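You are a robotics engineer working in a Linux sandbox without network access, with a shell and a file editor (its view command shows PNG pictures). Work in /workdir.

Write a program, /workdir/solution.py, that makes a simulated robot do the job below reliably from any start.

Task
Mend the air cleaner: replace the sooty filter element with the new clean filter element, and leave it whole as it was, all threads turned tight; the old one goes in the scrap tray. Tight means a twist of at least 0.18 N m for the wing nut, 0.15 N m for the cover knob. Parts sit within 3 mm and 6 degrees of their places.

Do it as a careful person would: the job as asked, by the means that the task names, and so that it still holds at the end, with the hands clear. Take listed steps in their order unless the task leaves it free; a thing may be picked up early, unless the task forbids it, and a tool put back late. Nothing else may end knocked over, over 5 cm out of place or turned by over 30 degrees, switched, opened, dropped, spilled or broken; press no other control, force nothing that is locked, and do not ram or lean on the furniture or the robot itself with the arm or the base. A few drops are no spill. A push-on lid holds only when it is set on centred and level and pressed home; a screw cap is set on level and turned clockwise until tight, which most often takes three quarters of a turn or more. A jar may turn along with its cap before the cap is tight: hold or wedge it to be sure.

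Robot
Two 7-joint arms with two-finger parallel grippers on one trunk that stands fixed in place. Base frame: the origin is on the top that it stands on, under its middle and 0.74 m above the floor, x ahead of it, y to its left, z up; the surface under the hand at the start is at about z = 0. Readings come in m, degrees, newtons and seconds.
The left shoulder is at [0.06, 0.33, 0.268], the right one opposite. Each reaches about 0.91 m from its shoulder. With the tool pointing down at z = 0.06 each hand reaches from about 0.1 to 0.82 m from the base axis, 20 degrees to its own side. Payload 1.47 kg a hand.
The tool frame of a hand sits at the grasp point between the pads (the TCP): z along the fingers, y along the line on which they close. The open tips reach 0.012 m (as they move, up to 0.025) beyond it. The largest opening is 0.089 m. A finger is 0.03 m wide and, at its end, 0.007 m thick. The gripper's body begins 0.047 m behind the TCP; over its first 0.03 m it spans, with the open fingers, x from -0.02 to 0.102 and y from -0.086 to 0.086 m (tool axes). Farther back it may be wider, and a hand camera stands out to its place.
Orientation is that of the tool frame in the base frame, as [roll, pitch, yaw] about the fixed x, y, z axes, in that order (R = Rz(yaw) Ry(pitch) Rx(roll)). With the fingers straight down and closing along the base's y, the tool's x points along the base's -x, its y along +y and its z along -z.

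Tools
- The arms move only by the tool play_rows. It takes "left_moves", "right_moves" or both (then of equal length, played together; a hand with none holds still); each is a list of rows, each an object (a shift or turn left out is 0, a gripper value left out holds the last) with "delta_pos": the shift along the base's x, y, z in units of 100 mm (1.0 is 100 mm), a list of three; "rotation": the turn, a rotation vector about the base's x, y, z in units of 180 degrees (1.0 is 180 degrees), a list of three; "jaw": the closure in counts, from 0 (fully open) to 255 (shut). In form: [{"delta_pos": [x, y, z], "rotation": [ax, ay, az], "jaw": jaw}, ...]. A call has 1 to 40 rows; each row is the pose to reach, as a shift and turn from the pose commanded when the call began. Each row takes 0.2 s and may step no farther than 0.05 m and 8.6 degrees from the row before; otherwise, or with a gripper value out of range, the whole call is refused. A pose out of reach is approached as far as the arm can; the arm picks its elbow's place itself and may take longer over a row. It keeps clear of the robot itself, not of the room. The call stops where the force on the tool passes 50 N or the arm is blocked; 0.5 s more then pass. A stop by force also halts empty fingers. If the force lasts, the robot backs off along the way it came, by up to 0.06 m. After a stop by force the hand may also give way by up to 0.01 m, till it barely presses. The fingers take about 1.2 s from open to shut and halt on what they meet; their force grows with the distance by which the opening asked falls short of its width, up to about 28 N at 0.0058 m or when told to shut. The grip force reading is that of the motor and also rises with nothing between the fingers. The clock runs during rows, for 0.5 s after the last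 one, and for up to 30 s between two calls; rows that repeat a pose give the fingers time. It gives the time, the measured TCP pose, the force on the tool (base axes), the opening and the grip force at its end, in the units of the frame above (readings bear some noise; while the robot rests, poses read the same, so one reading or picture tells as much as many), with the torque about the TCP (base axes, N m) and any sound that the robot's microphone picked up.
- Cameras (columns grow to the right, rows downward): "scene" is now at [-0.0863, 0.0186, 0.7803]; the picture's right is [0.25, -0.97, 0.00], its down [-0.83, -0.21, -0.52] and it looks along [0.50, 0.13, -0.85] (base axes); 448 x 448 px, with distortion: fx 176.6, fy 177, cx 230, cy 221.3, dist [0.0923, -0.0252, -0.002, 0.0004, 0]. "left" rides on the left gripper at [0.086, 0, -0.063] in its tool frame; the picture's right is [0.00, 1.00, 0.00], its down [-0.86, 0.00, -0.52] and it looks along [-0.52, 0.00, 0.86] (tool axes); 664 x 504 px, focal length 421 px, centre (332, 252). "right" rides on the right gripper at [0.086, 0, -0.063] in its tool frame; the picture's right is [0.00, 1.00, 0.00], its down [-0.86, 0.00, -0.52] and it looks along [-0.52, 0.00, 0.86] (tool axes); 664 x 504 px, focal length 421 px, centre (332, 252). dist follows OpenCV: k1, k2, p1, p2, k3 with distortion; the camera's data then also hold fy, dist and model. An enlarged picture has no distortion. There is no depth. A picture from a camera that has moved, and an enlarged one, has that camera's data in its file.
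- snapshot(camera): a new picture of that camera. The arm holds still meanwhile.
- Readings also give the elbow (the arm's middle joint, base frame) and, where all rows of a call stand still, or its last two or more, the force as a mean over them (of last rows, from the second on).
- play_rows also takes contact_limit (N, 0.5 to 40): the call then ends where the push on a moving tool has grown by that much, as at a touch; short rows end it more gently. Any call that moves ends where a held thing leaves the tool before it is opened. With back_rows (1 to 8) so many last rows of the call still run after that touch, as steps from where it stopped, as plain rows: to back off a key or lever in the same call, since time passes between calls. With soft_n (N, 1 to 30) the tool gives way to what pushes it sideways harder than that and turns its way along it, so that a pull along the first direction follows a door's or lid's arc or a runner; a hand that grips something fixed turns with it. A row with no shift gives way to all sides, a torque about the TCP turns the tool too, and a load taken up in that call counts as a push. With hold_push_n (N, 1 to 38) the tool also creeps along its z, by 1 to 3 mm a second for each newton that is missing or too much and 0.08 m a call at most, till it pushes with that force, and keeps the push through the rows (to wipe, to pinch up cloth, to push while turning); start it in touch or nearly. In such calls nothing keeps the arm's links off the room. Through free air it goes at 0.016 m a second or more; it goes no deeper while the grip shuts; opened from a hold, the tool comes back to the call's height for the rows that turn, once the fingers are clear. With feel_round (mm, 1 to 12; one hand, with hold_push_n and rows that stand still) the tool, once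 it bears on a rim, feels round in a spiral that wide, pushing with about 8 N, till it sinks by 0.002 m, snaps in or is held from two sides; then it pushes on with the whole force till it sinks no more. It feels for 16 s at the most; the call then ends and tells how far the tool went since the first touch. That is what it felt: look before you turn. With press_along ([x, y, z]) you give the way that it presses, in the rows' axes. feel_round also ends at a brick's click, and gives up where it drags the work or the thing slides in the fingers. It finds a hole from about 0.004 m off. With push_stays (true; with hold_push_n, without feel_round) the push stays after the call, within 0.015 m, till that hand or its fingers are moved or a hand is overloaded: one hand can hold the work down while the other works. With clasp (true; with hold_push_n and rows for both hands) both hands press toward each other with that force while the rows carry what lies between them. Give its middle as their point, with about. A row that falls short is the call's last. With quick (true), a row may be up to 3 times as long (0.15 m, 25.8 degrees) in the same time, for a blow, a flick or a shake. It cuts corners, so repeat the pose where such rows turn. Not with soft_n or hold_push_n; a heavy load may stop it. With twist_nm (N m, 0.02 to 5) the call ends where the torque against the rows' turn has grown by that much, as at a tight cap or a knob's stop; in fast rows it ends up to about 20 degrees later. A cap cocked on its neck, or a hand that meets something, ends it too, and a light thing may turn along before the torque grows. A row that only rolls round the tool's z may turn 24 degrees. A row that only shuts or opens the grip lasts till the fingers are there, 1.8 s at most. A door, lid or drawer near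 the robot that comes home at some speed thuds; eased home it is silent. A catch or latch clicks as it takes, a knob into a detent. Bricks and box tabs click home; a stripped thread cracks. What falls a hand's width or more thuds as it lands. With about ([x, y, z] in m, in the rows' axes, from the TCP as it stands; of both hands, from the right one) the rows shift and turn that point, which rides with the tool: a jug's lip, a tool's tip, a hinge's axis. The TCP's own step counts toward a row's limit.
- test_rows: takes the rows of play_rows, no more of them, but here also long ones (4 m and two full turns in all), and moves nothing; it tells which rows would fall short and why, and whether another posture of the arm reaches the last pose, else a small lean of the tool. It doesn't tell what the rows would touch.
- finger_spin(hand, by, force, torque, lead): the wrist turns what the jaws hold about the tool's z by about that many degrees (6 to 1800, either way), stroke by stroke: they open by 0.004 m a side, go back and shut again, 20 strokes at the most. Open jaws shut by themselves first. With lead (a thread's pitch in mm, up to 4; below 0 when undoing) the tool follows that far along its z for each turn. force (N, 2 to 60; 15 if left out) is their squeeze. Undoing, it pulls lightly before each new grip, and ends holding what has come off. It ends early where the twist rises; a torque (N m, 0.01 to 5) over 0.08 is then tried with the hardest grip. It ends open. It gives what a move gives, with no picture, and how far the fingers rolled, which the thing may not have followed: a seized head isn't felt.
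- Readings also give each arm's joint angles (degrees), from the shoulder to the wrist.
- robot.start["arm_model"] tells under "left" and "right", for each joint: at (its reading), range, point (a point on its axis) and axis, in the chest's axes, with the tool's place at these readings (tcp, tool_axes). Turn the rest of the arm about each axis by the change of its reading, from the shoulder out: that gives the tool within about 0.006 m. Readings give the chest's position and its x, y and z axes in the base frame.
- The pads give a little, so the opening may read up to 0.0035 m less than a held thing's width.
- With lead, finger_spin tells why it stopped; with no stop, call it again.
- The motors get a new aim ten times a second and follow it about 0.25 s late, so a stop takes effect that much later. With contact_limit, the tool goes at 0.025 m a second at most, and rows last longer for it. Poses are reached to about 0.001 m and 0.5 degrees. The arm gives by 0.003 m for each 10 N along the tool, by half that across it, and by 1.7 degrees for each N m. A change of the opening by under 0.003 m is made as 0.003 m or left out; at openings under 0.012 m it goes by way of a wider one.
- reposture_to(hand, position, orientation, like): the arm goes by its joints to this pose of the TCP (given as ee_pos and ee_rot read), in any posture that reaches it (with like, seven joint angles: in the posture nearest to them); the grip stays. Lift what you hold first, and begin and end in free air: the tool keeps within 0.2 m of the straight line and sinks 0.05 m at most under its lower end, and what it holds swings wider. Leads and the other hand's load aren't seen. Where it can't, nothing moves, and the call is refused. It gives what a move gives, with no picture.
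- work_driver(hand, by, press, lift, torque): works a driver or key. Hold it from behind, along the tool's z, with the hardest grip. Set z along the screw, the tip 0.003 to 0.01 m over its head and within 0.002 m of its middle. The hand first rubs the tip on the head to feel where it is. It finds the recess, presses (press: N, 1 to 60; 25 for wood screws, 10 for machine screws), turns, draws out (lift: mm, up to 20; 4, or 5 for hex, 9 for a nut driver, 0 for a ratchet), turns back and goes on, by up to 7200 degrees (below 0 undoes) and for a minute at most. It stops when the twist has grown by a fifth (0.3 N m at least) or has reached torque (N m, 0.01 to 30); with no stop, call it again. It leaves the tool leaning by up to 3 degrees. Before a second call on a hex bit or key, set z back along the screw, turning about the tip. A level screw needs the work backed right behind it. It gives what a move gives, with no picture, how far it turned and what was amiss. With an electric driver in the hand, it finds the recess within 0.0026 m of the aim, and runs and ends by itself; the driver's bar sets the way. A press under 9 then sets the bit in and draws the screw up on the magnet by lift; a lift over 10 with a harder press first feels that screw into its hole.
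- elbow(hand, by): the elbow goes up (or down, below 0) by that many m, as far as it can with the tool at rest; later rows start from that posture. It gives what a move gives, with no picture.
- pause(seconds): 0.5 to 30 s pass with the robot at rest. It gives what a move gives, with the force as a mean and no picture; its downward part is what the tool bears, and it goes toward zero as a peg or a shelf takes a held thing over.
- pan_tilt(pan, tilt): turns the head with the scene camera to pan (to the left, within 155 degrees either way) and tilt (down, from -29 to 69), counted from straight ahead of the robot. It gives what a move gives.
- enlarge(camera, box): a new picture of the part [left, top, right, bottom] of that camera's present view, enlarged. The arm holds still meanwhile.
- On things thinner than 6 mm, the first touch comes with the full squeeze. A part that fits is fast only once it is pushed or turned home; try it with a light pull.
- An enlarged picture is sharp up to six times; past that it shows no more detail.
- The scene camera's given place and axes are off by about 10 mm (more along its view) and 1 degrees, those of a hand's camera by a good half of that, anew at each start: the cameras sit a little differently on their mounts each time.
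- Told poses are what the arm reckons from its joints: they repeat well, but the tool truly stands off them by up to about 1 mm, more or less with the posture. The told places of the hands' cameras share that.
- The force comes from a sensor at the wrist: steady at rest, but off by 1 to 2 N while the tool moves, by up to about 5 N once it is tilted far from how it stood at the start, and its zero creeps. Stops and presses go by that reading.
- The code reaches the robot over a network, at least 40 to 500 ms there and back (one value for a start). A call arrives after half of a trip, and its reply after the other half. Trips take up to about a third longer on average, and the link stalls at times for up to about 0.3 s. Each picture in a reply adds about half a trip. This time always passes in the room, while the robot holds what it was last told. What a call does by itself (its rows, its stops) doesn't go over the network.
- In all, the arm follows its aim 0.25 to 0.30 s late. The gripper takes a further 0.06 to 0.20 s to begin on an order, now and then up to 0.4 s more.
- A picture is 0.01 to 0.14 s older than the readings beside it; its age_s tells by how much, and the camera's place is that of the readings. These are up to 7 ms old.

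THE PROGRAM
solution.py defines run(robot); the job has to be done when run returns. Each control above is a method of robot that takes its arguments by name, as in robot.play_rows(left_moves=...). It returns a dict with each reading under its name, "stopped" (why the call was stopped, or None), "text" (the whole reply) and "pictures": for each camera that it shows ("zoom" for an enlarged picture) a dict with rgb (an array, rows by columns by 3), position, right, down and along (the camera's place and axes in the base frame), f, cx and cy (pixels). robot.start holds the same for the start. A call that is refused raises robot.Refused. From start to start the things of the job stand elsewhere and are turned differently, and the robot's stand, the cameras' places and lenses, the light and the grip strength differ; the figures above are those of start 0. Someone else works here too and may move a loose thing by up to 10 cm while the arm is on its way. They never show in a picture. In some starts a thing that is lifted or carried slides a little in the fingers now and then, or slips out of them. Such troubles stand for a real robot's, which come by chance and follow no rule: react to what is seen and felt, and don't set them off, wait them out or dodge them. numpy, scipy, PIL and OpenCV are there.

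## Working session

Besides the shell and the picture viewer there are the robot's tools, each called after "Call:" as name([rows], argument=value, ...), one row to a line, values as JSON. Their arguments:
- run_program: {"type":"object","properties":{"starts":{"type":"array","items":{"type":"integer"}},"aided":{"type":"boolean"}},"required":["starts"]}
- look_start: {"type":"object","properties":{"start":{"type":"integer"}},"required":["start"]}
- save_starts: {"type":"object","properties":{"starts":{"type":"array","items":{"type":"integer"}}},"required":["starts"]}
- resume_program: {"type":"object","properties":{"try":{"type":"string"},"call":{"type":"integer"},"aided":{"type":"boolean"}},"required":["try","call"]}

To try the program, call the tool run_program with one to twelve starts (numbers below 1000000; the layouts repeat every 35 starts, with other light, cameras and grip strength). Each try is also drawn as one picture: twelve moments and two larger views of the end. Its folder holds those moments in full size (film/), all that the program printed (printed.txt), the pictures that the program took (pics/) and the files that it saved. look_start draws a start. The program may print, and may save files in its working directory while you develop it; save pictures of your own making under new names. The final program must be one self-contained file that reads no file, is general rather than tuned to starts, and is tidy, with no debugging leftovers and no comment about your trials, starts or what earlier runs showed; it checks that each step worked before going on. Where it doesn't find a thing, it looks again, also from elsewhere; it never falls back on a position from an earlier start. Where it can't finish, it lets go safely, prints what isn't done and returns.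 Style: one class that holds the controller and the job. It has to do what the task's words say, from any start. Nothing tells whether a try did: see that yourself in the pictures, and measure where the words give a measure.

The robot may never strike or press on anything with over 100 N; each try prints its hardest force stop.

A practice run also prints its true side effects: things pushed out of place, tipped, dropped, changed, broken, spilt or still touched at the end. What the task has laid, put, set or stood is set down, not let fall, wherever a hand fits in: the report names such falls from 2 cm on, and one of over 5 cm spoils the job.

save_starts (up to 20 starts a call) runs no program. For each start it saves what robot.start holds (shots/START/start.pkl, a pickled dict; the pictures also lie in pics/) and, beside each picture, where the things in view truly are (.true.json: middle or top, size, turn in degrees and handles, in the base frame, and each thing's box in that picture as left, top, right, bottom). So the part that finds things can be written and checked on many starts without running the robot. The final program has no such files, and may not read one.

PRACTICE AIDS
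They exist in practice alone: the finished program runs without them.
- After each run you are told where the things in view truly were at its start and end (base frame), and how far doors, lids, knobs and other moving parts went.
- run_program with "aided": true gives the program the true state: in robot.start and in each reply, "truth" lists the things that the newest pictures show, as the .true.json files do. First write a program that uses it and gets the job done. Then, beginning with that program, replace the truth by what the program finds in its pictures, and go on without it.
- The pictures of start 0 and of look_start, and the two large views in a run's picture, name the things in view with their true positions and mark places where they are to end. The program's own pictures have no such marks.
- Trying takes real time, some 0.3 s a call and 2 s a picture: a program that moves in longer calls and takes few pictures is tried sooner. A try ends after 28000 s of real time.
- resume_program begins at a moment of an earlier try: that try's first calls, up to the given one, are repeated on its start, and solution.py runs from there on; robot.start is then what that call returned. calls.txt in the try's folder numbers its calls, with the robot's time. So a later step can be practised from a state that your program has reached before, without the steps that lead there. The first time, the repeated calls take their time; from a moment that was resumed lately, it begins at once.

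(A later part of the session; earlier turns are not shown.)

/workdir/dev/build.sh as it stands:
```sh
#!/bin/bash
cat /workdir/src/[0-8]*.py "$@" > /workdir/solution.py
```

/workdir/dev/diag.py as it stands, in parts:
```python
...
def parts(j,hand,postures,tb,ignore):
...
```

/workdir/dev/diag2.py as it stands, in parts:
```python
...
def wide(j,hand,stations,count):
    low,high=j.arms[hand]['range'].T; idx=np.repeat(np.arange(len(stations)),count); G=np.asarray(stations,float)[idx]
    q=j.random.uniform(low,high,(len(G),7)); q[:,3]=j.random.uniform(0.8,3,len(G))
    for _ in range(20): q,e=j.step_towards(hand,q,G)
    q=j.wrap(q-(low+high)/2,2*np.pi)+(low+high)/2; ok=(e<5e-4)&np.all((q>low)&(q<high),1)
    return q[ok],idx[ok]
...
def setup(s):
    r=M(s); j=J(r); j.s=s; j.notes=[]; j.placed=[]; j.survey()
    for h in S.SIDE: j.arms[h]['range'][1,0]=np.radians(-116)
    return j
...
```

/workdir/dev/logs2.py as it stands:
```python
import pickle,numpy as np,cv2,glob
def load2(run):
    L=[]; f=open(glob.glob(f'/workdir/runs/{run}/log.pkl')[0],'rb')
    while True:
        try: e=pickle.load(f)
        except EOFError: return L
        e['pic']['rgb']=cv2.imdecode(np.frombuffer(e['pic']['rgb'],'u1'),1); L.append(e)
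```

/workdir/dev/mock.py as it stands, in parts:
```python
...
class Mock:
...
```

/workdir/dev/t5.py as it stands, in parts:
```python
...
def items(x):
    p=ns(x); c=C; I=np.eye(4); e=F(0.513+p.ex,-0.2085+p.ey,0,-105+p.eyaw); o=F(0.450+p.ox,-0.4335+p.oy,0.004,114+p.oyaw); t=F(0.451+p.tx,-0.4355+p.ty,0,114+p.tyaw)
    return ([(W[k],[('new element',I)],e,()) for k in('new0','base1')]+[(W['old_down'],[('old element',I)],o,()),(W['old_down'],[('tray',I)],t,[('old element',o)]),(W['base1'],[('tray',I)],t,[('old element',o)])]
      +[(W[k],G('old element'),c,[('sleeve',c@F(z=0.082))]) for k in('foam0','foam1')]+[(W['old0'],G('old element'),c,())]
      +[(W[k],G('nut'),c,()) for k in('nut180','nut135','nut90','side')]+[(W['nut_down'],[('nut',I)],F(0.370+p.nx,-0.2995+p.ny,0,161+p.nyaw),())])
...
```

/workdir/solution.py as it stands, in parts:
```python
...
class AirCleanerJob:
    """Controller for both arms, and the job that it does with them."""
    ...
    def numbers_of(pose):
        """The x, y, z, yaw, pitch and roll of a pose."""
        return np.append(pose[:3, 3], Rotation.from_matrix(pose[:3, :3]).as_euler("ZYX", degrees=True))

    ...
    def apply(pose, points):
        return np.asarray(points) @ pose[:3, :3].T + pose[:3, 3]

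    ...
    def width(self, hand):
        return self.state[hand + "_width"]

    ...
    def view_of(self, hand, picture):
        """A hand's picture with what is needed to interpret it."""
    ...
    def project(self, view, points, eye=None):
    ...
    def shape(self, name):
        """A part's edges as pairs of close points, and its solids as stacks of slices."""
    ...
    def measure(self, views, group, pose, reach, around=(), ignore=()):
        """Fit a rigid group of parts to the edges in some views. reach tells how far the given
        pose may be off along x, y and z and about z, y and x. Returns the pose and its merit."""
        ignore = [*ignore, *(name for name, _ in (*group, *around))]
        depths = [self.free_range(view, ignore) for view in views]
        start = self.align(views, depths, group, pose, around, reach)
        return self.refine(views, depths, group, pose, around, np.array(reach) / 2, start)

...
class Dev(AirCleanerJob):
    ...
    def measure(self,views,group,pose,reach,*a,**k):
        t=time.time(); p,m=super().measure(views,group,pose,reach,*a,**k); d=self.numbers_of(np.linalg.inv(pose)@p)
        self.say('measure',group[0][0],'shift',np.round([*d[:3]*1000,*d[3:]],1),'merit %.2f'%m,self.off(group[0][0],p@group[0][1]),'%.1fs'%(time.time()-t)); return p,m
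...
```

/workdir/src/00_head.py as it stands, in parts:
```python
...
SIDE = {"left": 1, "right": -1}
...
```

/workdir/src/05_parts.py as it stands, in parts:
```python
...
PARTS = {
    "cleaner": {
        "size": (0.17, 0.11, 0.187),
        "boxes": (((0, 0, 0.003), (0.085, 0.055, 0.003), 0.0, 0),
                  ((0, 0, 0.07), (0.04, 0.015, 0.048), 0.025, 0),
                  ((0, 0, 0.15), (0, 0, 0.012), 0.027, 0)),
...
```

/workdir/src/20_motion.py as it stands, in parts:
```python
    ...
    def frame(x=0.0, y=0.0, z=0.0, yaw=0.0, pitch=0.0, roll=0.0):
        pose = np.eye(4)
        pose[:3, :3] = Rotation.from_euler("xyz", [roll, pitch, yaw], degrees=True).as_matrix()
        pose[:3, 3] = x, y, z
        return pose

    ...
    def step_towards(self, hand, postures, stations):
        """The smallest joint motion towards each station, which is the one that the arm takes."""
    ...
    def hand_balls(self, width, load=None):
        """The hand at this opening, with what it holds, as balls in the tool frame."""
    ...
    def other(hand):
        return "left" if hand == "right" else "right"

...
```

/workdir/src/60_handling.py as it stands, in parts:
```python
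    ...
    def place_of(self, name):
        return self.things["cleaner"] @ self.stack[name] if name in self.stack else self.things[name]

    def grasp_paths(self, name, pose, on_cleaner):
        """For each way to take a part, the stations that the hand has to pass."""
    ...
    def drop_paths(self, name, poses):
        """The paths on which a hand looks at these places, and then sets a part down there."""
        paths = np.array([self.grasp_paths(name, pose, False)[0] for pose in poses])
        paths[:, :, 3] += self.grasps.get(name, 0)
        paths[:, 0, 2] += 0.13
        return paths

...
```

```bash
cd /workdir; grep -v "approach\|look\|w 0.07[456]" runs/024_start33/out.txt | cut -c1-200
```

```text
===== (0.06, 0.053)
[312 562] measure sleeve shift [-0.1 -0.3  0.1 -0.   0.   0. ] merit 0.96 err [ 1.6 -0.4  0.1 -0.1]  0.3s
[316 570]    play r 1  [ 0.3008  0.2706  0.0493 44.9   ] w 0.0605 0.1 F [0.  1.4 0.4] Tz 0.0 q [ 56  47  16  79 -14  55  31] 
[317 571]    play r 1  [ 0.3007  0.2705  0.0496 44.9   ] w 0.0521 4.4 F [-0.5  0.4  2.4] Tz 0.02 q [ 56  47  16  79 -14  55  31] 
   w 0.0536 1.2
   w 0.0536 1.8
[320 574]    play r 8  [ 0.3004  0.2704  0.0567 44.8   ] w 0.0536 1.5 F [0.  1.3 0.2] Tz 0.0 q [ 56  47  16  79 -14  57  31] stopped in row 1 (right hand): the held thing left the tool; the commanded 
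[321 575]    play r 3  [ 0.4     0.27    0.0568 64.9   ] w 0.0536 1.7 F [0.2 1.4 0.7] Tz 0.01 q [ 50  58  18  59 -17  65   3] 
[322 577]    play r 3  [ 0.2999  0.27    0.0566 44.9   ] w 0.0536 1.6 F [-0.2  1.4  0.2] Tz 0.01 q [ 56  47  16  79 -14  56  31] 
[324 578] measure sleeve shift [-1.5 -0.3 -3.9  0.3  1.5 -0. ] merit 0.80 err [-0.1 -1.9 -2.6 -0.8]  1.1s
[325 580]    play r 1 {'contact_limit': 4} [ 0.3005  0.2702  0.0554 44.9   ] w 0.0536 1.9 F [-0.3  1.3  0.3] Tz 0.01 q [ 56  47  16  79 -14  56  31] 
[326 582]    play r 6 {'contact_limit': 3} [ 0.3007  0.2707  0.0499 44.9   ] w 0.0536 1.0 F [0.  1.3 0.4] Tz 0.01 q [ 57  47  16  79 -14  56  31] stopped in row 5 (right hand): the force on the tool c
===== (0.06, 0.051)
[333 588] measure sleeve shift [ 1.5 -0.1  0.3  0.3  0.   0. ] merit 0.95 err [ 1.8 -0.4  0.3 -0.8]  0.5s
[337 596]    play r 1  [ 0.3008  0.2704  0.0486 45.    ] w 0.0596 0.0 F [0.1 1.2 0.4] Tz 0.0 q [ 57  48  16  79 -14  55  31] 
[338 597]    play r 1  [ 0.3008  0.2708  0.049  45.    ] w 0.0517 1.8 F [0.1 1.3 2. ] Tz 0.01 q [ 57  48  16  79 -14  55  31] 
   w 0.0517 1.8
   w 0.0512 2.3
[341 602]    play r 8  [ 0.3007  0.2704  0.1285 45.    ] w 0.0512 1.6 F [0.1 1.3 0.1] Tz 0.0 q [ 56  42  17  76 -12  64  30] 
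[342 603]    play r 3  [ 0.4007  0.2705  0.1293 65.2   ] w 0.0512 2.0 F [-0.5  1.3  0.5] Tz 0.01 q [ 51  54  19  54 -15  74   1] 
[343 604]    play r 3  [ 0.301   0.2706  0.1288 45.1   ] w 0.0517 2.1 F [0.1 1.5 0.5] Tz 0.0 q [ 56  42  17  76 -12  64  30] 
[345 606] measure sleeve shift [-4.2 -0.4 -5.5  0.4  3.9  0. ] merit 0.67 err [-2.1 -5.  -5.7 -0.4]  1.8s
[346 609]    play r 2  [ 0.3005  0.2707  0.0689 45.2   ] w 0.0512 1.3 F [0.  1.5 0.2] Tz 0.01 q [ 57  46  16  79 -13  58  30] 
[347 610]    play r 4 {'contact_limit': 4} [ 0.3006  0.2708  0.0549 45.2   ] w 0.0512 1.5 F [0.2 1.4 0.1] Tz 0.01 q [ 57  47  16  79 -14  56  30] 
[348 612]    play r 6 {'contact_limit': 3} [ 0.3008  0.2709  0.0481 45.2   ] w 0.0512 1.8 F [-0.1  1.2  0.1] Tz 0.01 q [ 57  48  16  79 -14  55  30] stopped in row 6 (right hand): the force on the too
===== (0.06, 0.049)
[355 619] measure sleeve shift [0.  0.4 0.1 0.2 0.  0. ] merit 0.95 err [ 1.5 -0.1  0.1 -0.6]  0.3s
[359 627]    play r 1  [ 0.3009  0.2708  0.0488 45.2   ] w 0.0605 0.0 F [-0.1  1.4  0.4] Tz 0.01 q [ 57  47  16  79 -14  55  30] 
[360 628]    play r 1  [ 0.3007  0.271   0.0496 45.2   ] w 0.05 2.0 F [-0.1  1.6  1.8] Tz 0.0 q [ 57  47  16  79 -14  55  30] 
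   w 0.05 2.0
   w 0.05 1.9
[363 633]    play r 8  [ 0.3001  0.2705  0.1294 45.2   ] w 0.05 1.8 F [0.1 1.3 0.4] Tz 0.0 q [ 56  41  17  76 -12  64  29] 
[364 634]    play r 3  [ 0.4003  0.2702  0.1291 65.5   ] w 0.05 2.0 F [-0.3  1.4  0.5] Tz 0.0 q [ 51  54  18  55 -15  74   1] 
[365 635]    play r 3  [ 0.3008  0.2701  0.1295 45.5   ] w 0.05 1.2 F [-0.1  1.4  0.4] Tz 0.01 q [ 57  41  17  76 -12  65  29] 
[367 636] measure sleeve shift [-5.7 -0.4 -8.3  0.4  5.7  0. ] merit 0.57 err [-4.  -6.2 -7.7 -0.1]  1.4s
[368 639]    play r 2  [ 0.3005  0.2714  0.069  45.6   ] w 0.05 2.1 F [0.1 1.5 0.6] Tz 0.0 q [ 57  46  16  78 -13  58  30] 
[369 641]    play r 4 {'contact_limit': 4} [ 0.3006  0.2708  0.0543 45.6   ] w 0.05 1.7 F [-0.2  1.6  0.3] Tz 0.01 q [ 57  47  15  79 -14  56  30] 
[370 642]    play r 6 {'contact_limit': 3} [ 0.3004  0.2704  0.0479 45.6   ] w 0.05 1.9 F [0.1 1.4 0.5] Tz 0.01 q [ 57  48  15  79 -14  55  30] stopped in row 6 (right hand): the force on the tool cha
===== (0.051,)
[377 649] measure sleeve shift [-0.4 -0.2 -0.1  0.4  0.   0. ] merit 0.95 err [ 1.4  0.4 -0.1 -0.2]  0.5s
[381 656]    play r 1  [ 0.3008  0.271   0.05   45.8   ] w 0.0517 2.0 F [0.1 1.2 1.6] Tz -0.01 q [ 57  47  15  79 -14  55  30] 
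   w 0.0517 1.9
   w 0.0517 2.0
[384 660]    play r 8  [ 0.3     0.2709  0.1293 45.8   ] w 0.0517 1.7 F [-0.2  1.3  0.2] Tz 0.01 q [ 57  41  16  76 -12  64  29] 
[385 661]    play r 3  [ 0.4004  0.2709  0.1291 65.8   ] w 0.0517 2.2 F [-0.5  1.4  0.2] Tz -0.01 q [ 51  54  18  55 -15  73   1] 
[386 663]    play r 3  [ 0.3     0.2705  0.1291 45.8   ] w 0.0517 1.8 F [0.1 1.2 0.5] Tz 0.0 q [ 57  41  16  76 -12  64  29] 
[388 664] measure sleeve shift [-4.6 -0.5 -7.8 -0.1  3.9 -0. ] merit 0.68 err [-2.6 -4.6 -5.8 -0.2]  1.2s
[389 666]    play r 2  [ 0.3006  0.2713  0.0698 45.9   ] w 0.0517 2.4 F [0.  1.1 0.5] Tz 0.01 q [ 57  46  15  79 -13  58  30] 
[390 668]    play r 4 {'contact_limit': 4} [ 0.2999  0.271   0.0554 45.9   ] w 0.0517 1.9 F [0.  1.3 0.4] Tz 0.0 q [ 58  47  15  79 -14  56  30] 
[391 670]    play r 6 {'contact_limit': 3} [ 0.3003  0.2713  0.0505 45.9   ] w 0.0517 1.3 F [-0.1  0.9  0.3] Tz 0.0 q [ 58  47  15  79 -14  55  30] stopped in row 5 (right hand): the force on the tool
===== (0.049,)
[398 676] measure sleeve shift [-0.   0.1  0.2  0.   0.   0. ] merit 0.96 err [ 1.4 -0.5  0.2 -0.2]  0.4s
[402 685]    play r 1  [ 0.301   0.2704  0.049  45.6   ] w 0.05 2.6 F [-0.1  1.1  1.1] Tz 0.0 q [ 57  47  15  79 -13  55  30] 
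   w 0.05 1.8
   w 0.05 2.5
[405 689]    play r 8  [ 0.3013  0.2709  0.1292 45.6   ] w 0.05 1.9 F [-0.2  1.1  0.4] Tz 0.0 q [ 57  41  16  76 -12  64  29] 
[406 690]    play r 3  [ 0.4008  0.2708  0.1288 65.9   ] w 0.05 1.7 F [0.  1.2 0.2] Tz 0.01 q [ 52  54  18  54 -15  74   0] 
[407 692]    play r 3  [ 0.3018  0.2704  0.129  45.7   ] w 0.05 2.0 F [0.4 1.4 0.3] Tz 0.01 q [ 57  41  16  76 -12  65  29] 
[409 693] measure sleeve shift [-5.9 -0.4 -8.5  0.3  5.4  0. ] merit 0.59 err [-3.8 -6.6 -8.4 -0.3]  1.0s
[410 695]    play r 2  [ 0.3013  0.2704  0.0695 45.5   ] w 0.05 1.6 F [0.  1.  0.4] Tz 0.0 q [ 58  46  15  79 -13  58  30] 
[411 697]    play r 4 {'contact_limit': 4} [ 0.301   0.2707  0.055  45.4   ] w 0.05 1.6 F [0.2 1.3 0.4] Tz 0.01 q [ 58  47  15  79 -13  56  30] 
[412 699]    play r 6 {'contact_limit': 3} [ 0.301   0.271   0.0483 45.5   ] w 0.05 2.3 F [0.3 1.2 0.6] Tz 0.01 q [ 58  48  15  79 -13  55  30] stopped in row 6 (right hand): the force on the tool cha
===== (0.06, 0.046)
[419 705] measure sleeve shift [ 0.3 -0.7  0.1 -0.   0.   0. ] merit 0.96 err [ 2.1 -0.8  0.1 -0.2]  0.5s
[423 712]    play r 1  [ 0.3007  0.2703  0.0492 45.5   ] w 0.0596 0.1 F [0.2 1.2 0.3] Tz 0.0 q [ 58  47  15  79 -13  55  30] 
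[424 713]    play r 1  [ 0.3012  0.2706  0.0504 45.5   ] w 0.0473 3.2 F [0.1 1.2 3.1] Tz 0.0 q [ 58  47  15  79 -13  55  30] 
   w 0.0473 3.4
   w 0.0473 3.1
[427 717]    play r 8  [ 0.3008  0.2701  0.1296 45.5   ] w 0.0468 3.0 F [0.3 1.  0.2] Tz 0.0 q [ 57  41  16  76 -12  65  29] 
[428 719]    play r 3  [ 0.4004  0.2703  0.1293 65.8   ] w 0.0468 2.9 F [0.1 1.3 0.6] Tz 0.01 q [ 51  54  18  55 -14  74   0] 
[429 720]    play r 3  [ 0.3007  0.2704  0.1295 45.7   ] w 0.0468 3.1 F [0.3 1.1 0.8] Tz 0.01 q [ 57  41  16  76 -12  65  29] 
[431 721] measure sleeve shift [-6.7  1.  -9.2 -2.1  9.9 -0. ] merit 0.40 err [-7.8 -7.7 -7.1 -2.4]  1.5s
[432 724]    play r 2  [ 0.3009  0.2701  0.0692 45.7   ] w 0.0468 3.2 F [0.2 0.7 1. ] Tz 0.01 q [ 58  46  15  79 -13  57  29] 
[433 726]    play r 4 {'contact_limit': 4} [ 0.3008  0.2706  0.0549 45.7   ] w 0.0468 2.4 F [0.1 1.  0.5] Tz 0.0 q [ 58  47  15  79 -13  56  30] 
[434 727]    play r 6 {'contact_limit': 3} [ 0.3008  0.2707  0.0503 45.7   ] w 0.0468 2.6 F [0.3 0.9 0.5] Tz 0.0 q [ 58  47  15  79 -13  55  30] stopped in row 5 (right hand): the force on the tool ch
===== (0.06, 0.0525)
[441 734] measure sleeve shift [0.2 0.4 0.1 0.3 0.  0. ] merit 0.95 err [ 1.9 -0.4  0.1  0. ]  0.6s
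[445 742]    play r 1  [ 0.3011  0.2699  0.0484 46.2   ] w 0.0596 0.1 F [0.2 1.2 0.3] Tz 0.0 q [ 58  47  15  80 -14  55  30] 
[446 743]    play r 1  [ 0.301   0.27    0.0491 46.2   ] w 0.0521 4.1 F [0.4 1.2 0.5] Tz 0.01 q [ 58  47  15  80 -14  55  30] 
   w 0.0531 1.9
   w 0.0531 1.8
[449 746]    play r 8  [ 0.3012  0.2699  0.056  46.2   ] w 0.0531 1.4 F [0.2 0.8 0.1] Tz 0.0 q [ 58  46  15  80 -13  56  29] stopped in row 1 (right hand): the held thing left the tool; the commanded 
[450 748]    play r 3  [ 0.4003  0.2701  0.0557 66.2   ] w 0.0531 1.6 F [-0.1  1.1  0.2] Tz 0.01 q [ 51  58  17  60 -16  64   1] 
[451 749]    play r 3  [ 0.3008  0.2699  0.0562 46.    ] w 0.0531 1.8 F [0.  0.9 0.3] Tz 0.0 q [ 58  46  15  80 -13  55  29] 
[453 750] measure sleeve shift [-1.7 -0.3 -3.8 -0.4  2.4  0. ] merit 0.77 err [-0.5 -2.4 -3.  -0.3]  1.4s
[454 753]    play r 1 {'contact_limit': 4} [ 0.3012  0.2697  0.0558 46.1   ] w 0.0531 1.3 F [0.4 1.  0.2] Tz 0.0 q [ 57  46  15  80 -13  55  29] 
[455 754]    play r 6 {'contact_limit': 3} [ 0.3013  0.2698  0.0502 46.    ] w 0.0531 1.7 F [0.5 0.9 0.3] Tz 0.01 q [ 58  47  15  80 -13  54  29] stopped in row 5 (right hand): the force on the tool c
```

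```bash
cd /workdir; dev/build.sh; cd dev; export OMP_NUM_THREADS=1; (python3 diag2.py 0 1 11 10 4 12 16 34 > /tmp/d1.txt &) ; python3 diag2.py 6 9 13 15 23 5 14 32 > /tmp/d2.txt; sleep 10; cat /tmp/d1.txt /tmp/d2.txt | cut -c1-200
```

```text
 0 nut  [ 0.15 -0.03] L: ikerr 46 mast1-L7 62 [ 85 -15  -9 143  -3  52 -72] n48                      R: ikerr 43 mast1-L7 62 [ 61 -27  12 153   7  54  98] n36
 0 slee [ 0.15 -0.03] L: mast1-L7 36 ikerr 43 [-39  24 116 144 -28  50   8] n227                     R: mast1-L7 36 ikerr 44 [-49  40 123 154 -40  58  15] n241
 0 new  [0.01 0.19] L: self1-L7 35 self0-L7 36 [-137   25 -129  167 -145  -35   -3] n24            R: oth2-L6 35 oth1-L7 35 [ 41  46  63 112 -50  56  13] n113
 0 tray [0.19 0.18] L: j6 46 ikerr 46 [135 -44 -70 165 122 -51  15] n6                             R: oth3-L6 45 oth2-L6 47 [127  39 -56 113  42  51 -30] n59
 1 nut  [0.15 0.17] L: j4 32 j2 39 [121 -93 -45 167 -47 102 -99] n35                               R: oth3-L6 11 oth1-L7 24 [ 16  84 107 108 -79 104  66] n206
 1 slee [0.15 0.17] L: j4 32 leafl-L4 33 [118 -96 -54 171 -55 101  21] n15                         R: oth3-L6 11 floor 15 [-160 -102  -65  110  -94  117 -143] n357
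 1 new  [-0.01  0.48] L: ikerr 45 j4 47 [-29 -37 -64 167 129 -44 -85] n24                            R: no IK
 1 tray [0.3  0.53] L: ikerr 47 j6 50 [-105   45   78  130  123  -55  -42] n221                    R: no IK
11 nut  [0.15 0.07] L: ikerr 42 mast1-L7 69 [ 83 -37 -12 159  -9  57 -72] n75                      R: ikerr 47 mast1-L7 69 [ 72  -7   6 135   1  52 107] n45
11 slee [0.15 0.07] L: ikerr 44 mast1-L7 46 [ 72 -32  -1 163  -1  49 -19] n169                     R: ikerr 45 mast1-L7 46 [ 77  -3   0 138   0  45 -13] n103
11 new  [0.05 0.2 ] L: self1-L7 17 self0-L7 18 [-155   32 -131  171 -140  -38 -113] n63            R: oth2-L6 5 oth1-L7 17 [ 28  93  97 108 -91  97 -75] n367
11 tray [0.23 0.35] L: self1-L7 41 self0-L7 43 [ 108   29 -128  168 -142  -38   84] n8             R: oth2-L6 -23 oth2-L7 -8 [-106  -59 -175   55   -5   66  168] n54
10 nut  [ 0.15 -0.13] L: ikerr 48 oth3-L6 48 [ 75   4   4 123   0  53 -71] n50                       R: ikerr 42 j4 46 [ 46 -55  19 167  17  67  81] n43
10 slee [ 0.15 -0.13] L: ikerr 45 j7 48 [   6   78  100  119  -74   93 -144] n10                     R: ikerr 41 j4 42 [112 -67 -48 169 -45  74  13] n23
10 new  [0.02 0.16] L: mast1-L7 25 mast0-L7 27 [-146   17 -124  161 -153  -32  148] n13            R: mast1-L7 25 mast0-L7 27 [  32   44   67  119  -52   54 -134] n130
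10 tray [0.18 0.11] L: ikerr 46 j6 50 [ 135   42  -93  150 -121  -52  -95] n24                     R: ikerr 48 oth3-L6 52 [109  22 -32 122  18  40 105] n121
 4 nut  [ 0.1  -0.12] L: ikerr 48 oth1-L7 52 [103   1 -18 127   0  53 -65] n42                       R: ikerr 42 j4 43 [ 61 -56  18 168  16  68  35] n59
 4 slee [ 0.1  -0.12] L: ikerr 45 j7 46 [   6   57   94  124  -60   75 -143] n17                     R: ikerr 41 j4 41 [130 -74 -52 169 -50  81  31] n37
 4 new  [ 0.2 -0.3] L: oth2-L6 -24 mast2-L3 -22 [-61 -85  91  73  85  90  87] n343                 R: self1-L7 39 j4 39 [ 111   35 -122  169 -133  -42   83] n15
 4 tray [ 0.1  -0.53] L: no IK                                                                       R: ikerr 46 j6 48 [  -4   42 -101  157 -122  -51   71] n25
12 nut  [ 0.1  -0.12] L: ikerr 48 oth1-L7 52 [101   1 -16 127   0  53 -65] n43                       R: ikerr 42 j4 43 [ 61 -56  18 168  16  68  35] n58
12 slee [ 0.1  -0.12] L: ikerr 45 j7 46 [   6   57   94  124  -60   75 -143] n18                     R: ikerr 41 j4 42 [ 131  -75  -52  168  -51   83 -148] n37
12 new  [ 0.2  -0.32] L: oth2-L6 -43 mast2-L3 -21 [-65 -89  85  66  92  95 128] n703                 R: self1-L7 6 self0-L7 7 [ 89 -47 -61 174 124 -51   3] n169
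12 tray [ 0.09 -0.51] L: no IK                                                                       R: ikerr 46 j6 49 [  -7   41 -105  160 -123  -50 -101] n26
16 nut  [ 0.15 -0.03] L: ikerr 46 mast1-L7 62 [ 85 -15  -9 143  -3  52 -72] n43                      R: ikerr 43 mast1-L7 62 [ 61 -27  12 153   7  54  98] n34
16 slee [ 0.15 -0.03] L: mast1-L7 36 ikerr 43 [-39  23 116 144 -28  50   8] n211                     R: mast1-L7 36 ikerr 44 [-49  40 123 154 -40  58  15] n241
16 new  [0.02 0.21] L: self1-L7 7 self0-L7 7 [165 -27 -40 171 149 -35 -73] n128                    R: oth1-L7 7 oth0-L7 7 [ 53  37  46 109 -35  49 -16] n353
16 tray [0.23 0.35] L: ikerr 46 j6 46 [  72   44 -107  163 -122  -51  -21] n17                     R: oth2-L6 -17 oth2-L7 -3 [  73   60    6   54   -6   67 -168] n68
34 nut  [ 0.15 -0.13] L: ikerr 48 oth3-L6 48 [  67    4   12  123   -1   53 -130] n50                R: ikerr 42 j4 46 [ 47 -55  19 167  17  67  51] n43
34 slee [ 0.15 -0.13] L: ikerr 45 j7 48 [   6   78  100  119  -74   93 -144] n9                      R: ikerr 41 j4 41 [112 -67 -48 169 -45  75  13] n23
34 new  [0.01 0.09] L: mast0-L7 -25 j1 -20 [-186   26  -87  147 -137  -40   53] n556               R: mast0-L7 -25 mast2-L7 -9 [ 25  27  71 137 -40  41 125] n648
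34 tray [0.21 0.08] L: ikerr 47 j6 50 [ 128   44  -84  139 -122  -54 -114] n97                     R: ikerr 48 j6 49 [ 28  46  62 110 130 -57  50] n182
 6 nut  [0.1  0.18] L: j4 21 j2 22 [ 136 -102  -42  170  -44  110  -81] n14                        R: oth3-L6 -7 oth1-L7 -1 [-133  -15 -139  113  -12   56   94] n255
 6 slee [0.1  0.18] L: j5 26 j6 27 [ 136  -37  -40  160  151  -54 -150] n6                         R: oth3-L6 -7 j7 -0 [  33   25   57  115  -26   54 -166] n390
 6 new  [0.23 0.02] L: ikerr 48 j5 49 [ 108   35  -62  123 -136  -48    5] n227                    R: ikerr 48 j5 54 [ 21  40  59 116 135 -51 -62] n248
 6 tray [ 0.22 -0.23] L: ikerr 48 j2 52 [ 11  87  93 107 -86  92 -41] n82                            R: ikerr 46 j6 48 [ 119   43 -102  158 -122  -51   74] n29
 9 nut  [0.05 0.13] L: mast2-L7 26 j4 37 [140 -76 -41 167 -40  86 -48] n39                         R: mast2-L7 40 oth1-L7 42 [ 58   3  33 125  -2  53  63] n71
 9 slee [0.05 0.13] L: j4 38 j1 39 [-142   85 -126  170   54   92  -44] n23                        R: ikerr 45 j7 46 [  13   45   88  124  -51   66 -142] n19
 9 new  [ 0.14 -0.16] L: tray-L7 31 oth2-L6 40 [113  24 -34 121  21  40  58] n322                    R: tray-L7 31 ikerr 44 [145 -20 -68 158 146 -34 -66] n38
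 9 tray [ 0.2  -0.01] L: ikerr 48 mast1-L7 54 [ 25  41  62 115 133 -53  20] n106                     R: ikerr 48 j5 55 [ 120   38  -65  123 -133  -50 -112] n113
13 nut  [0.05 0.13] L: mast2-L7 26 j4 37 [140 -76 -41 167 -40  86 -48] n40                         R: oth1-L7 40 ikerr 48 [101   2 -10 125   0  53 121] n69
13 slee [0.05 0.13] L: j4 38 j1 39 [-143   85 -126  170   54   92  -44] n22                        R: ikerr 45 j7 46 [  13   45   88  124  -51   66 -142] n19
13 new  [0.18 0.03] L: ikerr 47 j6 48 [ -50  -47   99  134 -119  -57 -123] n93                     R: ikerr 48 j5 51 [  28   37   59  119  136  -49 -116] n110
13 tray [ 0.03 -0.17] L: oth1-L7 41 oth0-L7 42 [ 27  84  93 120 -84  90  63] n22                     R: j5 42 mast2-L5 44 [-142   26 -127  165 -144  -36   92] n1
15 nut  [ 0.05 -0.17] L: oth3-L6 18 j7 18 [-154  -83  -73  109  -78  104 -162] n4                    R: j4 22 j1 24 [107 -75 -12 174 -12  81 106] n28
15 slee [ 0.05 -0.17] L: oth3-L6 18 j7 20 [-151  -30 -112  117  -33   56 -155] n64                   R: j5 26 j6 28 [-147   36 -139  159 -151  -53  140] n8
15 new  [ 0.18 -0.47] L: no IK                                                                       R: ikerr 46 j6 46 [  36   44 -107  164 -120  -51   -4] n49
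15 tray [ 0.05 -0.59] L: no IK                                                                       R: ikerr 46 j6 50 [ -27   43  -89  145 -121  -53   48] n130
23 nut  [ 0.1  -0.17] L: oth3-L6 3 oth1-L7 5 [ 24  94 114 109 -86 114 -77] n148                      R: j2 25 j4 25 [ 94 -74 -16 173 -16  80  92] n29
23 slee [ 0.1  -0.17] L: oth3-L6 3 floor 9 [-154 -104  -64  111  -95  118 -137] n157                 R: j6 28 j5 28 [ 139  -36  -43  158  150  -54 -149] n9
23 new  [ 0.2 -0.3] L: oth2-L6 -29 oth2-L7 -29 [-61 -84  93  73  83  89 -80] n689                  R: self1-L7 37 j5 38 [ 126   25 -132  167 -147  -34   88] n11
23 tray [ 0.22 -0.59] L: no IK                                                                       R: ikerr 47 j6 50 [-127   44   83  138  121  -55  -42] n189
 5 nut  [0.12 0.12] L: ikerr 42 j4 45 [ 93 -55 -18 167 -16  67 -77] n55                            R: ikerr 48 oth3-L6 53 [ 62   1  20 126  -1  53  68] n35
 5 slee [0.12 0.12] L: ikerr 41 j4 42 [123 -70 -50 168 -47  77 -21] n34                            R: ikerr 46 j7 53 [  65    5   17  129   -2   47 -141] n113
 5 new  [0.02 0.21] L: self1-L7 22 j4 22 [-150   43 -125  174 -130  -46  154] n38                  R: oth2-L6 17 oth1-L7 21 [114  29 -20 111  14  43 -32] n151
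 5 tray [0.48 0.28] L: ikerr 48 j6 48 [  48   47  -62  108 -130  -57 -138] n404                    R: no IK
14 nut  [0.08 0.08] L: ikerr 42 mast1-L7 43 [ 98 -45 -14 163 -11  61 -11] n6                       R: mast1-L7 44 ikerr 47 [ 61  -6  25 134   3  52 129] n16
14 slee [0.08 0.08] L: mast1-L7 41 j7 43 [113 -45 -31 167 -26  57 149] n78                         R: mast1-L7 41 ikerr 42 [ 38  -3  49 137   3  45  39] n70
14 new  [0.23 0.23] L: leafl-L7 44 ikerr 44 [ 121  -24  -74  158  139  -37 -143] n28               R: leafl-L7 44 ikerr 48 [ 98  37 -30 100  23  49 104] n89
14 tray [0.41 0.27] L: ikerr 48 j5 50 [-134  -38  122  116 -137  -50 -143] n288                    R: ikerr 48 leafl-L5 74 [  82   66  -43   53   41   73 -107] n43
32 nut  [ 0.05 -0.17] L: oth3-L6 18 j7 18 [-154  -83  -73  109  -78  104 -162] n4                    R: j4 22 j1 24 [107 -75 -12 174 -12  81 106] n27
32 slee [ 0.05 -0.17] L: oth3-L6 18 oth2-L6 29 [  22   63   91  113  -64   80 -137] n65              R: j5 26 j6 28 [-147   36 -139  159 -152  -53  140] n10
32 new  [ 0.19 -0.29] L: oth2-L6 -24 oth2-L7 4 [-147  -91  -83   80  -92   96  139] n272             R: self1-L7 20 j4 21 [ 110   51 -118  174 -122  -54   90] n56
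32 tray [ 0.11 -0.57] L: no IK                                                                       R: ikerr 46 j6 48 [  27  -43  -85  151  121  -52 -112] n84
```

```bash
cd /workdir; python3 -c "
import cv2,numpy as np
I=[cv2.resize(cv2.imread(f'shots/{n}/pics/000_scene.png'),None,fx=1,fy=1) for n in (0,12,16,34,6,9,15,32,14)]
cv2.imwrite('/tmp/a.png',np.vstack([np.hstack(I[k:k+3]) for k in (0,3,6)]))"
```

```text
(no output)
```

View /tmp/a.png

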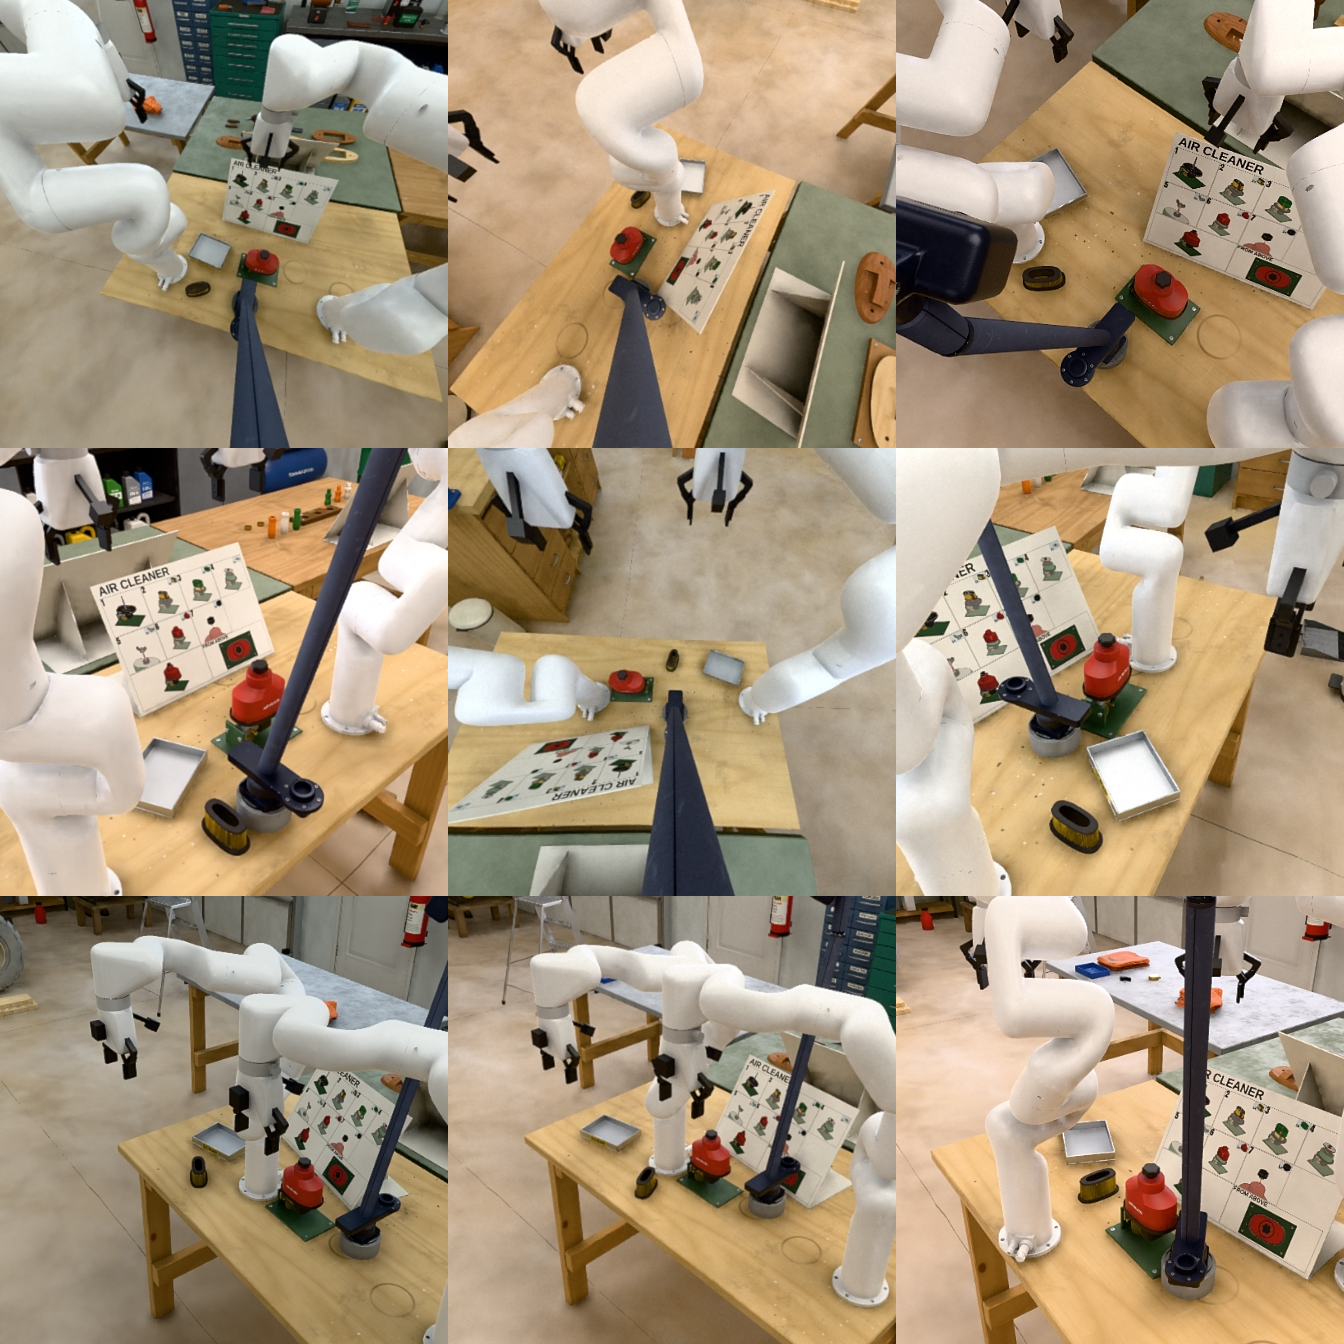

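```bash
cd /workdir/dev; cat > diag3.py <<'EOF'
from diag2 import *
def diag(j,hand,P,tb,ig):
    q,idx=wide(j,hand,P[:,0],max(30,1500//len(P)))
    if not len(q): return 'no IK','no IK'
    track=[q]; paths=P[idx]; err=0
    for a,b in zip(paths.transpose(1,0,2),paths.transpose(1,0,2)[1:]):
        for sh in np.arange(1,9)/8:
            for _ in range(2): q,e=j.step_towards(hand,q,a+sh*(b-a))
            err=np.maximum(err,np.maximum(e*10,np.abs(q-track[-1])[:,:6].max(1)/0.55*0.05)); track.append(q)
    G={k:v.reshape(len(track),-1).min(0) for k,v in parts(j,hand,np.concatenate(track),tb,ig).items()}; G['ikerr']=0.05-err
    m=np.min(list(G.values()),0); out=[]
    normal=(track[8][:,5]>0)&(np.abs(track[8][:,4])<1.7)
    for fam in (normal,~normal):
        if not fam.any(): out.append('-'); continue
        b=np.where(fam,m,-9).argmax(); o=sorted(G,key=lambda k:G[k][b])[:1]
        out.append(' '.join('%3.0f %-9s'%(G[k][b]*1000,k) for k in o)+' '+' '.join('%d'%x for x in np.degrees(track[8][b][:6])))
    return out
def park(j,h):
    q=np.radians([[130*j.arms[h]['axes'][0,2]*S.SIDE[h],15,95,90,0,90,0]])
    for _ in range(10): q,e=j.step_towards(h,q,np.array([[0.38,0.6*S.SIDE[h],0.46,40*S.SIDE[h]]]))
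    j.state[h+'_joint angles']=np.degrees(q[0]); return np.degrees(q[0]).round(),e
if __name__=='__main__':
  for s in map(int,sys.argv[1:]):
    j=setup(s); c=j.things['cleaner']
    if s==0: print(park(j,'left'),park(j,'right'),j.arms['left']['axes'][0],j.arms['right']['axes'][0])
    for name in ('nut','sleeve','new element','tray'):
        if name=='tray':
            P=j.drop_paths('old element',[j.things['tray']@j.frame(x,y,0.004,yaw) for x,y,yaw in [(x,y,yaw) for x in(-0.015,0.015) for y in(-0.02,0.02) for yaw in (0,180)]+[(x,0,yaw) for x in (-0.03,0.03) for yaw in (50,130,230,310)]]); ig=('tray','cleaner'); nm='old element'; P[:,0,2]=0.14
        elif name=='nut': P=np.concatenate([j.grasp_paths(name,j.place_of(name)@j.frame(yaw=a),True) for a in range(0,180,30)]); ig=('cleaner',); nm=name
        else: P=j.grasp_paths(name,j.place_of(name),name in j.stack); ig=('cleaner',name); nm=name
        o=[]
        for h in S.SIDE:
            park(j,j.other(h)); o+=diag(j,h,P,j.hand_balls(S.PARTS[nm]['opening']),ig)
        if max(int(x.split()[0]) if x[0] not in 'n' and x!='-' else -99 for x in o[::2])<28 or name in('nut','sleeve') and s in (1,6,9,15,23):
            print('%2d %-4s %5.2f %5.2f%s'%(s,name[:4],*P[0,0,:2],' ' if 'leaflet' in j.things else '?'),'L: %-42s|%-14s R: %-42s|%s'%(o[0],o[1][:14],o[2],o[3][:14]),flush=True)
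EOF
export OMP_NUM_THREADS=1; (python3 diag3.py $(seq 0 17) > /tmp/d1.txt &) ; python3 diag3.py $(seq 18 34) > /tmp/d2.txt; sleep 25; cat /tmp/d1.txt /tmp/d2.txt | cut -c1-200
```

```text
(array([-158.,   11.,  127.,   85.,   -9.,  102.,    8.]), array([0.])) (array([-158.,   11.,  127.,   85.,   -9.,  102.,    8.]), array([0.])) [ 0.  0. -1.] [0. 0. 1.]
 1 nut   0.15  0.17  L:  32 j4        120 -92 -45 166 -46 101     | 10 j6         R:  32 ikerr     -39 -25 112 112 27 60       |  8 j6        
 1 slee  0.15  0.17  L:  32 j4        118 -95 -53 171 -54 100     | 29 j6         R:  45 ikerr     13 79 99 110 -76 94         | 11 j6        
 1 new  -0.01  0.48  L:  -7 j4        -72 -102 -78 182 -77 102    | 45 ikerr      R: no IK                                     |no IK
 5 new   0.01  0.21  L: -42 j4        126 -110 -73 192 -69 107    | 22 self1-L7   R:  22 oth1-L7   110 28 -17 110 11 42        | -2 oth2-L6   
 6 nut   0.10  0.18  L:  21 j4        136 -102 -41 169 -43 109    |  3 self1-L7   R:   5 oth1-L7   19 74 101 107 -71 95        |  0 oth1-L7   
 6 slee  0.10  0.18  L:  17 j4        127 -102 -48 175 -49 105    | 26 j5         R:  43 oth1-L7   22 91 107 109 -85 106       |  5 j6        
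 8 nut   0.10  0.18  L:  21 j4        136 -102 -41 169 -43 109    |  3 j1         R:   5 oth1-L7   30 102 121 106 -94 123      |  0 oth1-L7   
 9 nut   0.05  0.13  L:  26 mast2-L7  140 -75 -41 166 -39 85      |  6 j5         R:  40 mast2-L7  58 2 33 124 -1 52           | 15 j6        
 9 slee  0.05  0.13  L:  38 j4        -142 85 -126 169 53 91      | 31 j5         R:  45 ikerr     13 45 88 123 -51 66         | 24 j5        
10 new   0.02  0.16  L:  -1 j4        147 -102 -78 180 -78 101    | 25 mast1-L7   R:  25 mast1-L7  32 44 67 119 -52 54         | 25 mast1-L7  
11 new   0.05  0.20  L: -39 j4        113 -109 -73 191 -70 105    | 17 self1-L7   R:  17 oth1-L7   28 91 96 107 -89 96         |  4 floor     
11 tray  0.23  0.35  L:   0 j4        29 -98 -75 180 -75 98       | 41 self1-L7   R:  27 oth2-L7   51 73 61 51 -58 79          | 27 oth2-L7   
12 new   0.20 -0.32? L:   6 oth1-L7   -73 -61 131 68 44 68        |  6 oth1-L7    R: -31 j4        27 -108 -76 189 -73 106     |  6 self1-L7  
12 tray  0.09 -0.51? L: no IK                                     |no IK          R:  24 j4        -27 -89 -76 173 -76 90      | 46 ikerr     
15 nut   0.05 -0.17  L:  22 j7        -149 -95 -64 108 -87 115    |  0 j6         R:  22 j4        107 -74 -12 174 -12 80      |  4 j1        
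15 slee  0.05 -0.17  L:  45 ikerr     21 52 85 114 -56 71         |  5 j6         R:  21 j2        148 -103 -50 174 -51 106    | 26 j5        
15 new   0.18 -0.47  L: no IK                                     |no IK          R:   3 self1-L5  77 110 -97 177 83 111       | 46 ikerr     
16 new   0.02  0.21  L: -47 j4        118 -113 -73 193 -68 108    |  7 self1-L7   R:   7 oth1-L7   52 36 45 109 -34 48         |  5 floor     
17 nut   0.10  0.18  L:  21 j4        136 -102 -41 169 -43 109    |  3 j1         R:   5 oth1-L7   19 74 101 107 -71 95        |  0 oth1-L7   
18 nut   0.05 -0.17? L:  22 j7        -149 -95 -64 108 -87 115    | -0 oth2-L6    R:  22 j4        106 -75 -12 174 -12 80      |  4 j1        
18 new   0.20 -0.31? L:  22 oth2-L7   -132 -60 -129 72 -46 67     | 22 oth2-L7    R: -30 j4        33 -108 -76 189 -73 105     | 29 self1-L7  
20 nut   0.10  0.18? L:  21 j4        136 -102 -41 169 -43 109    |  3 j1         R:   5 oth1-L7   19 74 101 107 -71 95        |  0 oth1-L7   
21 nut   0.05 -0.17? L:  22 j7        -149 -95 -64 109 -87 115    |  0 oth2-L6    R:  22 j4        106 -74 -12 174 -12 80      |  4 j1        
21 tray  0.21 -0.43? L: no IK                                     |no IK          R:   7 j4        16 -93 -74 178 -75 93       | 46 ikerr     
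23 nut   0.10 -0.17  L:  12 j7        -153 -97 -63 108 -88 117    |  6 oth2-L5    R:  25 j2        93 -74 -16 173 -15 80       | 10 j1        
23 slee  0.10 -0.17  L:  45 ikerr     16 69 94 112 -69 86         | 11 oth2-L5    R:  22 j4        129 -99 -50 174 -51 103     | 28 j6        
23 new   0.20 -0.30  L:  27 oth2-L7   48 55 44 76 -40 63          | 20 j7         R: -26 j4        39 -107 -76 187 -74 105     | 37 self1-L7  
25 nut   0.05 -0.17? L:  22 j7        -149 -95 -64 108 -87 115    |  0 j6         R:  22 j4        106 -75 -12 174 -12 80      |  4 j1        
25 tray  0.07 -0.52? L: no IK                                     |no IK          R:  26 self1-L5  28 99 -100 172 80 101       | 46 ikerr     
29 nut   0.10  0.18  L:  21 j4        136 -102 -41 169 -43 109    |  3 j1         R:   5 oth1-L7   19 74 101 107 -71 95        |  0 oth1-L7   
32 nut   0.05 -0.17? L:  22 j7        -149 -95 -64 109 -87 115    |  0 j6         R:  22 j4        106 -74 -12 173 -12 80      |  4 j1        
32 new   0.19 -0.29? L:  20 oth1-L7   36 65 65 81 -60 72          | 20 oth1-L7    R: -33 j4        42 -108 -75 189 -72 106     | 20 self1-L7  
34 new   0.01  0.09  L: -25 mast0-L7  -23 45 112 168 -58 50       |-25 mast0-L7   R: -25 mast0-L7  25 26 70 136 -40 41         |-25 mast0-L7  
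```

```bash
cd /workdir/dev; cat > t9.py <<'EOF'
import sys,pickle; sys.path[:0]=['/workdir','/workdir/dev']
import solution as S,numpy as np,cv2,mock
from logs2 import load2
np.set_printoptions(precision=2,suppress=True,linewidth=200)
L=load2('024_start33'); j=S.AirCleanerJob(mock.Mock(33)); ims=[]
for e in L:
    if not e['mem']['loads']['right']: continue
    j.__dict__.update(e['mem']); j.state.update(e['state']); v=j.view_of('right',e['pic']); name,held=j.loads['right']; flip=j.frame(roll=180); w=j.width('right')
    t=[t for t in e['truth'] if t['name']=='foam sleeve'][0]; print('w',w,'truth',t['size'],t['foot_top_z'],t['tilt'],'tcp z',v['tool'][2,3])
    for sx in (1,1+0.25*(1-w/0.056),1+0.5*(1-w/0.056)):
        sq=np.diag([sx,w/0.056,1,1]); p,m=j.measure([v],[(name,flip@held@sq)],v['tool']@flip,(0.008,0.0015,0.008,3,12,0)); d=j.numbers_of(np.linalg.inv(v['tool']@flip)@p)
        print('   sx %.3f'%sx,d[:3]*1000,d[3:],'%.2f'%m)
    im=e['pic']['rgb'][...,::-1].copy(); P=j.apply(v['tool']@held@np.diag([1,w/0.056,1,1]),j.shape('sleeve')[0][:,0])
    for u in j.project(v,P): cv2.circle(im,tuple(np.round(u).astype(int).tolist()),1,(0,0,255),-1)
    ims.append(im[60:,180:490])
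cv2.imwrite('/tmp/a.png',np.hstack([ims[k] for k in (0,1,2,5)]))
EOF
python3 t9.py
```

```text
w 0.0536 truth [0.104, 0.056, 0.041] [0.006, 0.047] 0 tcp z 0.0563
   sx 1.000 [ 0.58 -0.3  -0.99] [ 0.34 -0.16  0.  ] 0.93
   sx 1.011 [ 0.2  -0.31 -1.01] [ 0.32 -0.63  0.  ] 0.85
   sx 1.021 [-0.08 -0.31 -0.93] [ 0.32 -1.22  0.  ] 0.85
w 0.0512 truth [0.104, 0.056, 0.041] [0.08, 0.121] 0 tcp z 0.1287
   sx 1.000 [ 0.36 -0.29  0.7 ] [ 0.3   0.04 -0.  ] 0.90
   sx 1.021 [-0.29 -0.3   0.81] [ 0.36 -1.06  0.  ] 0.74
   sx 1.043 [-1.14 -0.31  0.81] [ 0.34 -2.09  0.  ] 0.72
w 0.05 truth [0.104, 0.056, 0.041] [0.08, 0.121] 0 tcp z 0.1294
   sx 1.000 [ 0.17 -0.27 -0.19] [0.29 0.05 0.  ] 0.89
   sx 1.027 [-0.81 -0.25 -0.26] [ 0.31 -1.15 -0.  ] 0.74
   sx 1.054 [-1.82 -0.26 -0.21] [ 0.32 -2.42 -0.  ] 0.71
w 0.0517 truth [0.104, 0.056, 0.041] [0.078, 0.119] 0 tcp z 0.1289
   sx 1.000 [-0.35 -0.36 -1.89] [-0.02  0.32 -0.  ] 0.94
   sx 1.019 [-1.07 -0.36 -1.96] [-0.06 -0.53 -0.  ] 0.83
   sx 1.038 [-1.79 -0.37 -1.88] [-0.04 -1.54 -0.  ] 0.73
w 0.05 truth [0.104, 0.056, 0.041] [0.08, 0.121] 0 tcp z 0.1288
   sx 1.000 [ 0.05 -0.29  0.1 ] [0.32 0.39 0.  ] 0.89
   sx 1.027 [-1.01 -0.29 -0.05] [ 0.29 -0.72  0.  ] 0.75
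   sx 1.054 [-1.99 -0.3   0.03] [ 0.32 -2.04 -0.  ] 0.73
w 0.0468 truth [0.104, 0.056, 0.041] [0.079, 0.12] 0 tcp z 0.1293
   sx 1.000 [ 0.5  -0.37 -0.93] [0.33 0.11 0.  ] 0.89
   sx 1.041 [-0.97 -0.39 -0.82] [ 0.33 -1.98  0.  ] 0.72
   sx 1.082 [-2.49 -0.4  -0.94] [ 0.32 -3.62  0.  ] 0.67
w 0.0531 truth [0.104, 0.056, 0.041] [0.006, 0.047] 0 tcp z 0.0558
   sx 1.000 [ 0.83 -0.24 -0.29] [-0.31  0.39  0.  ] 0.91
   sx 1.013 [ 0.42 -0.24 -0.27] [-0.35 -0.25  0.  ] 0.83
   sx 1.026 [ 0.02 -0.24 -0.23] [-0.33 -0.9  -0.  ] 0.83
```

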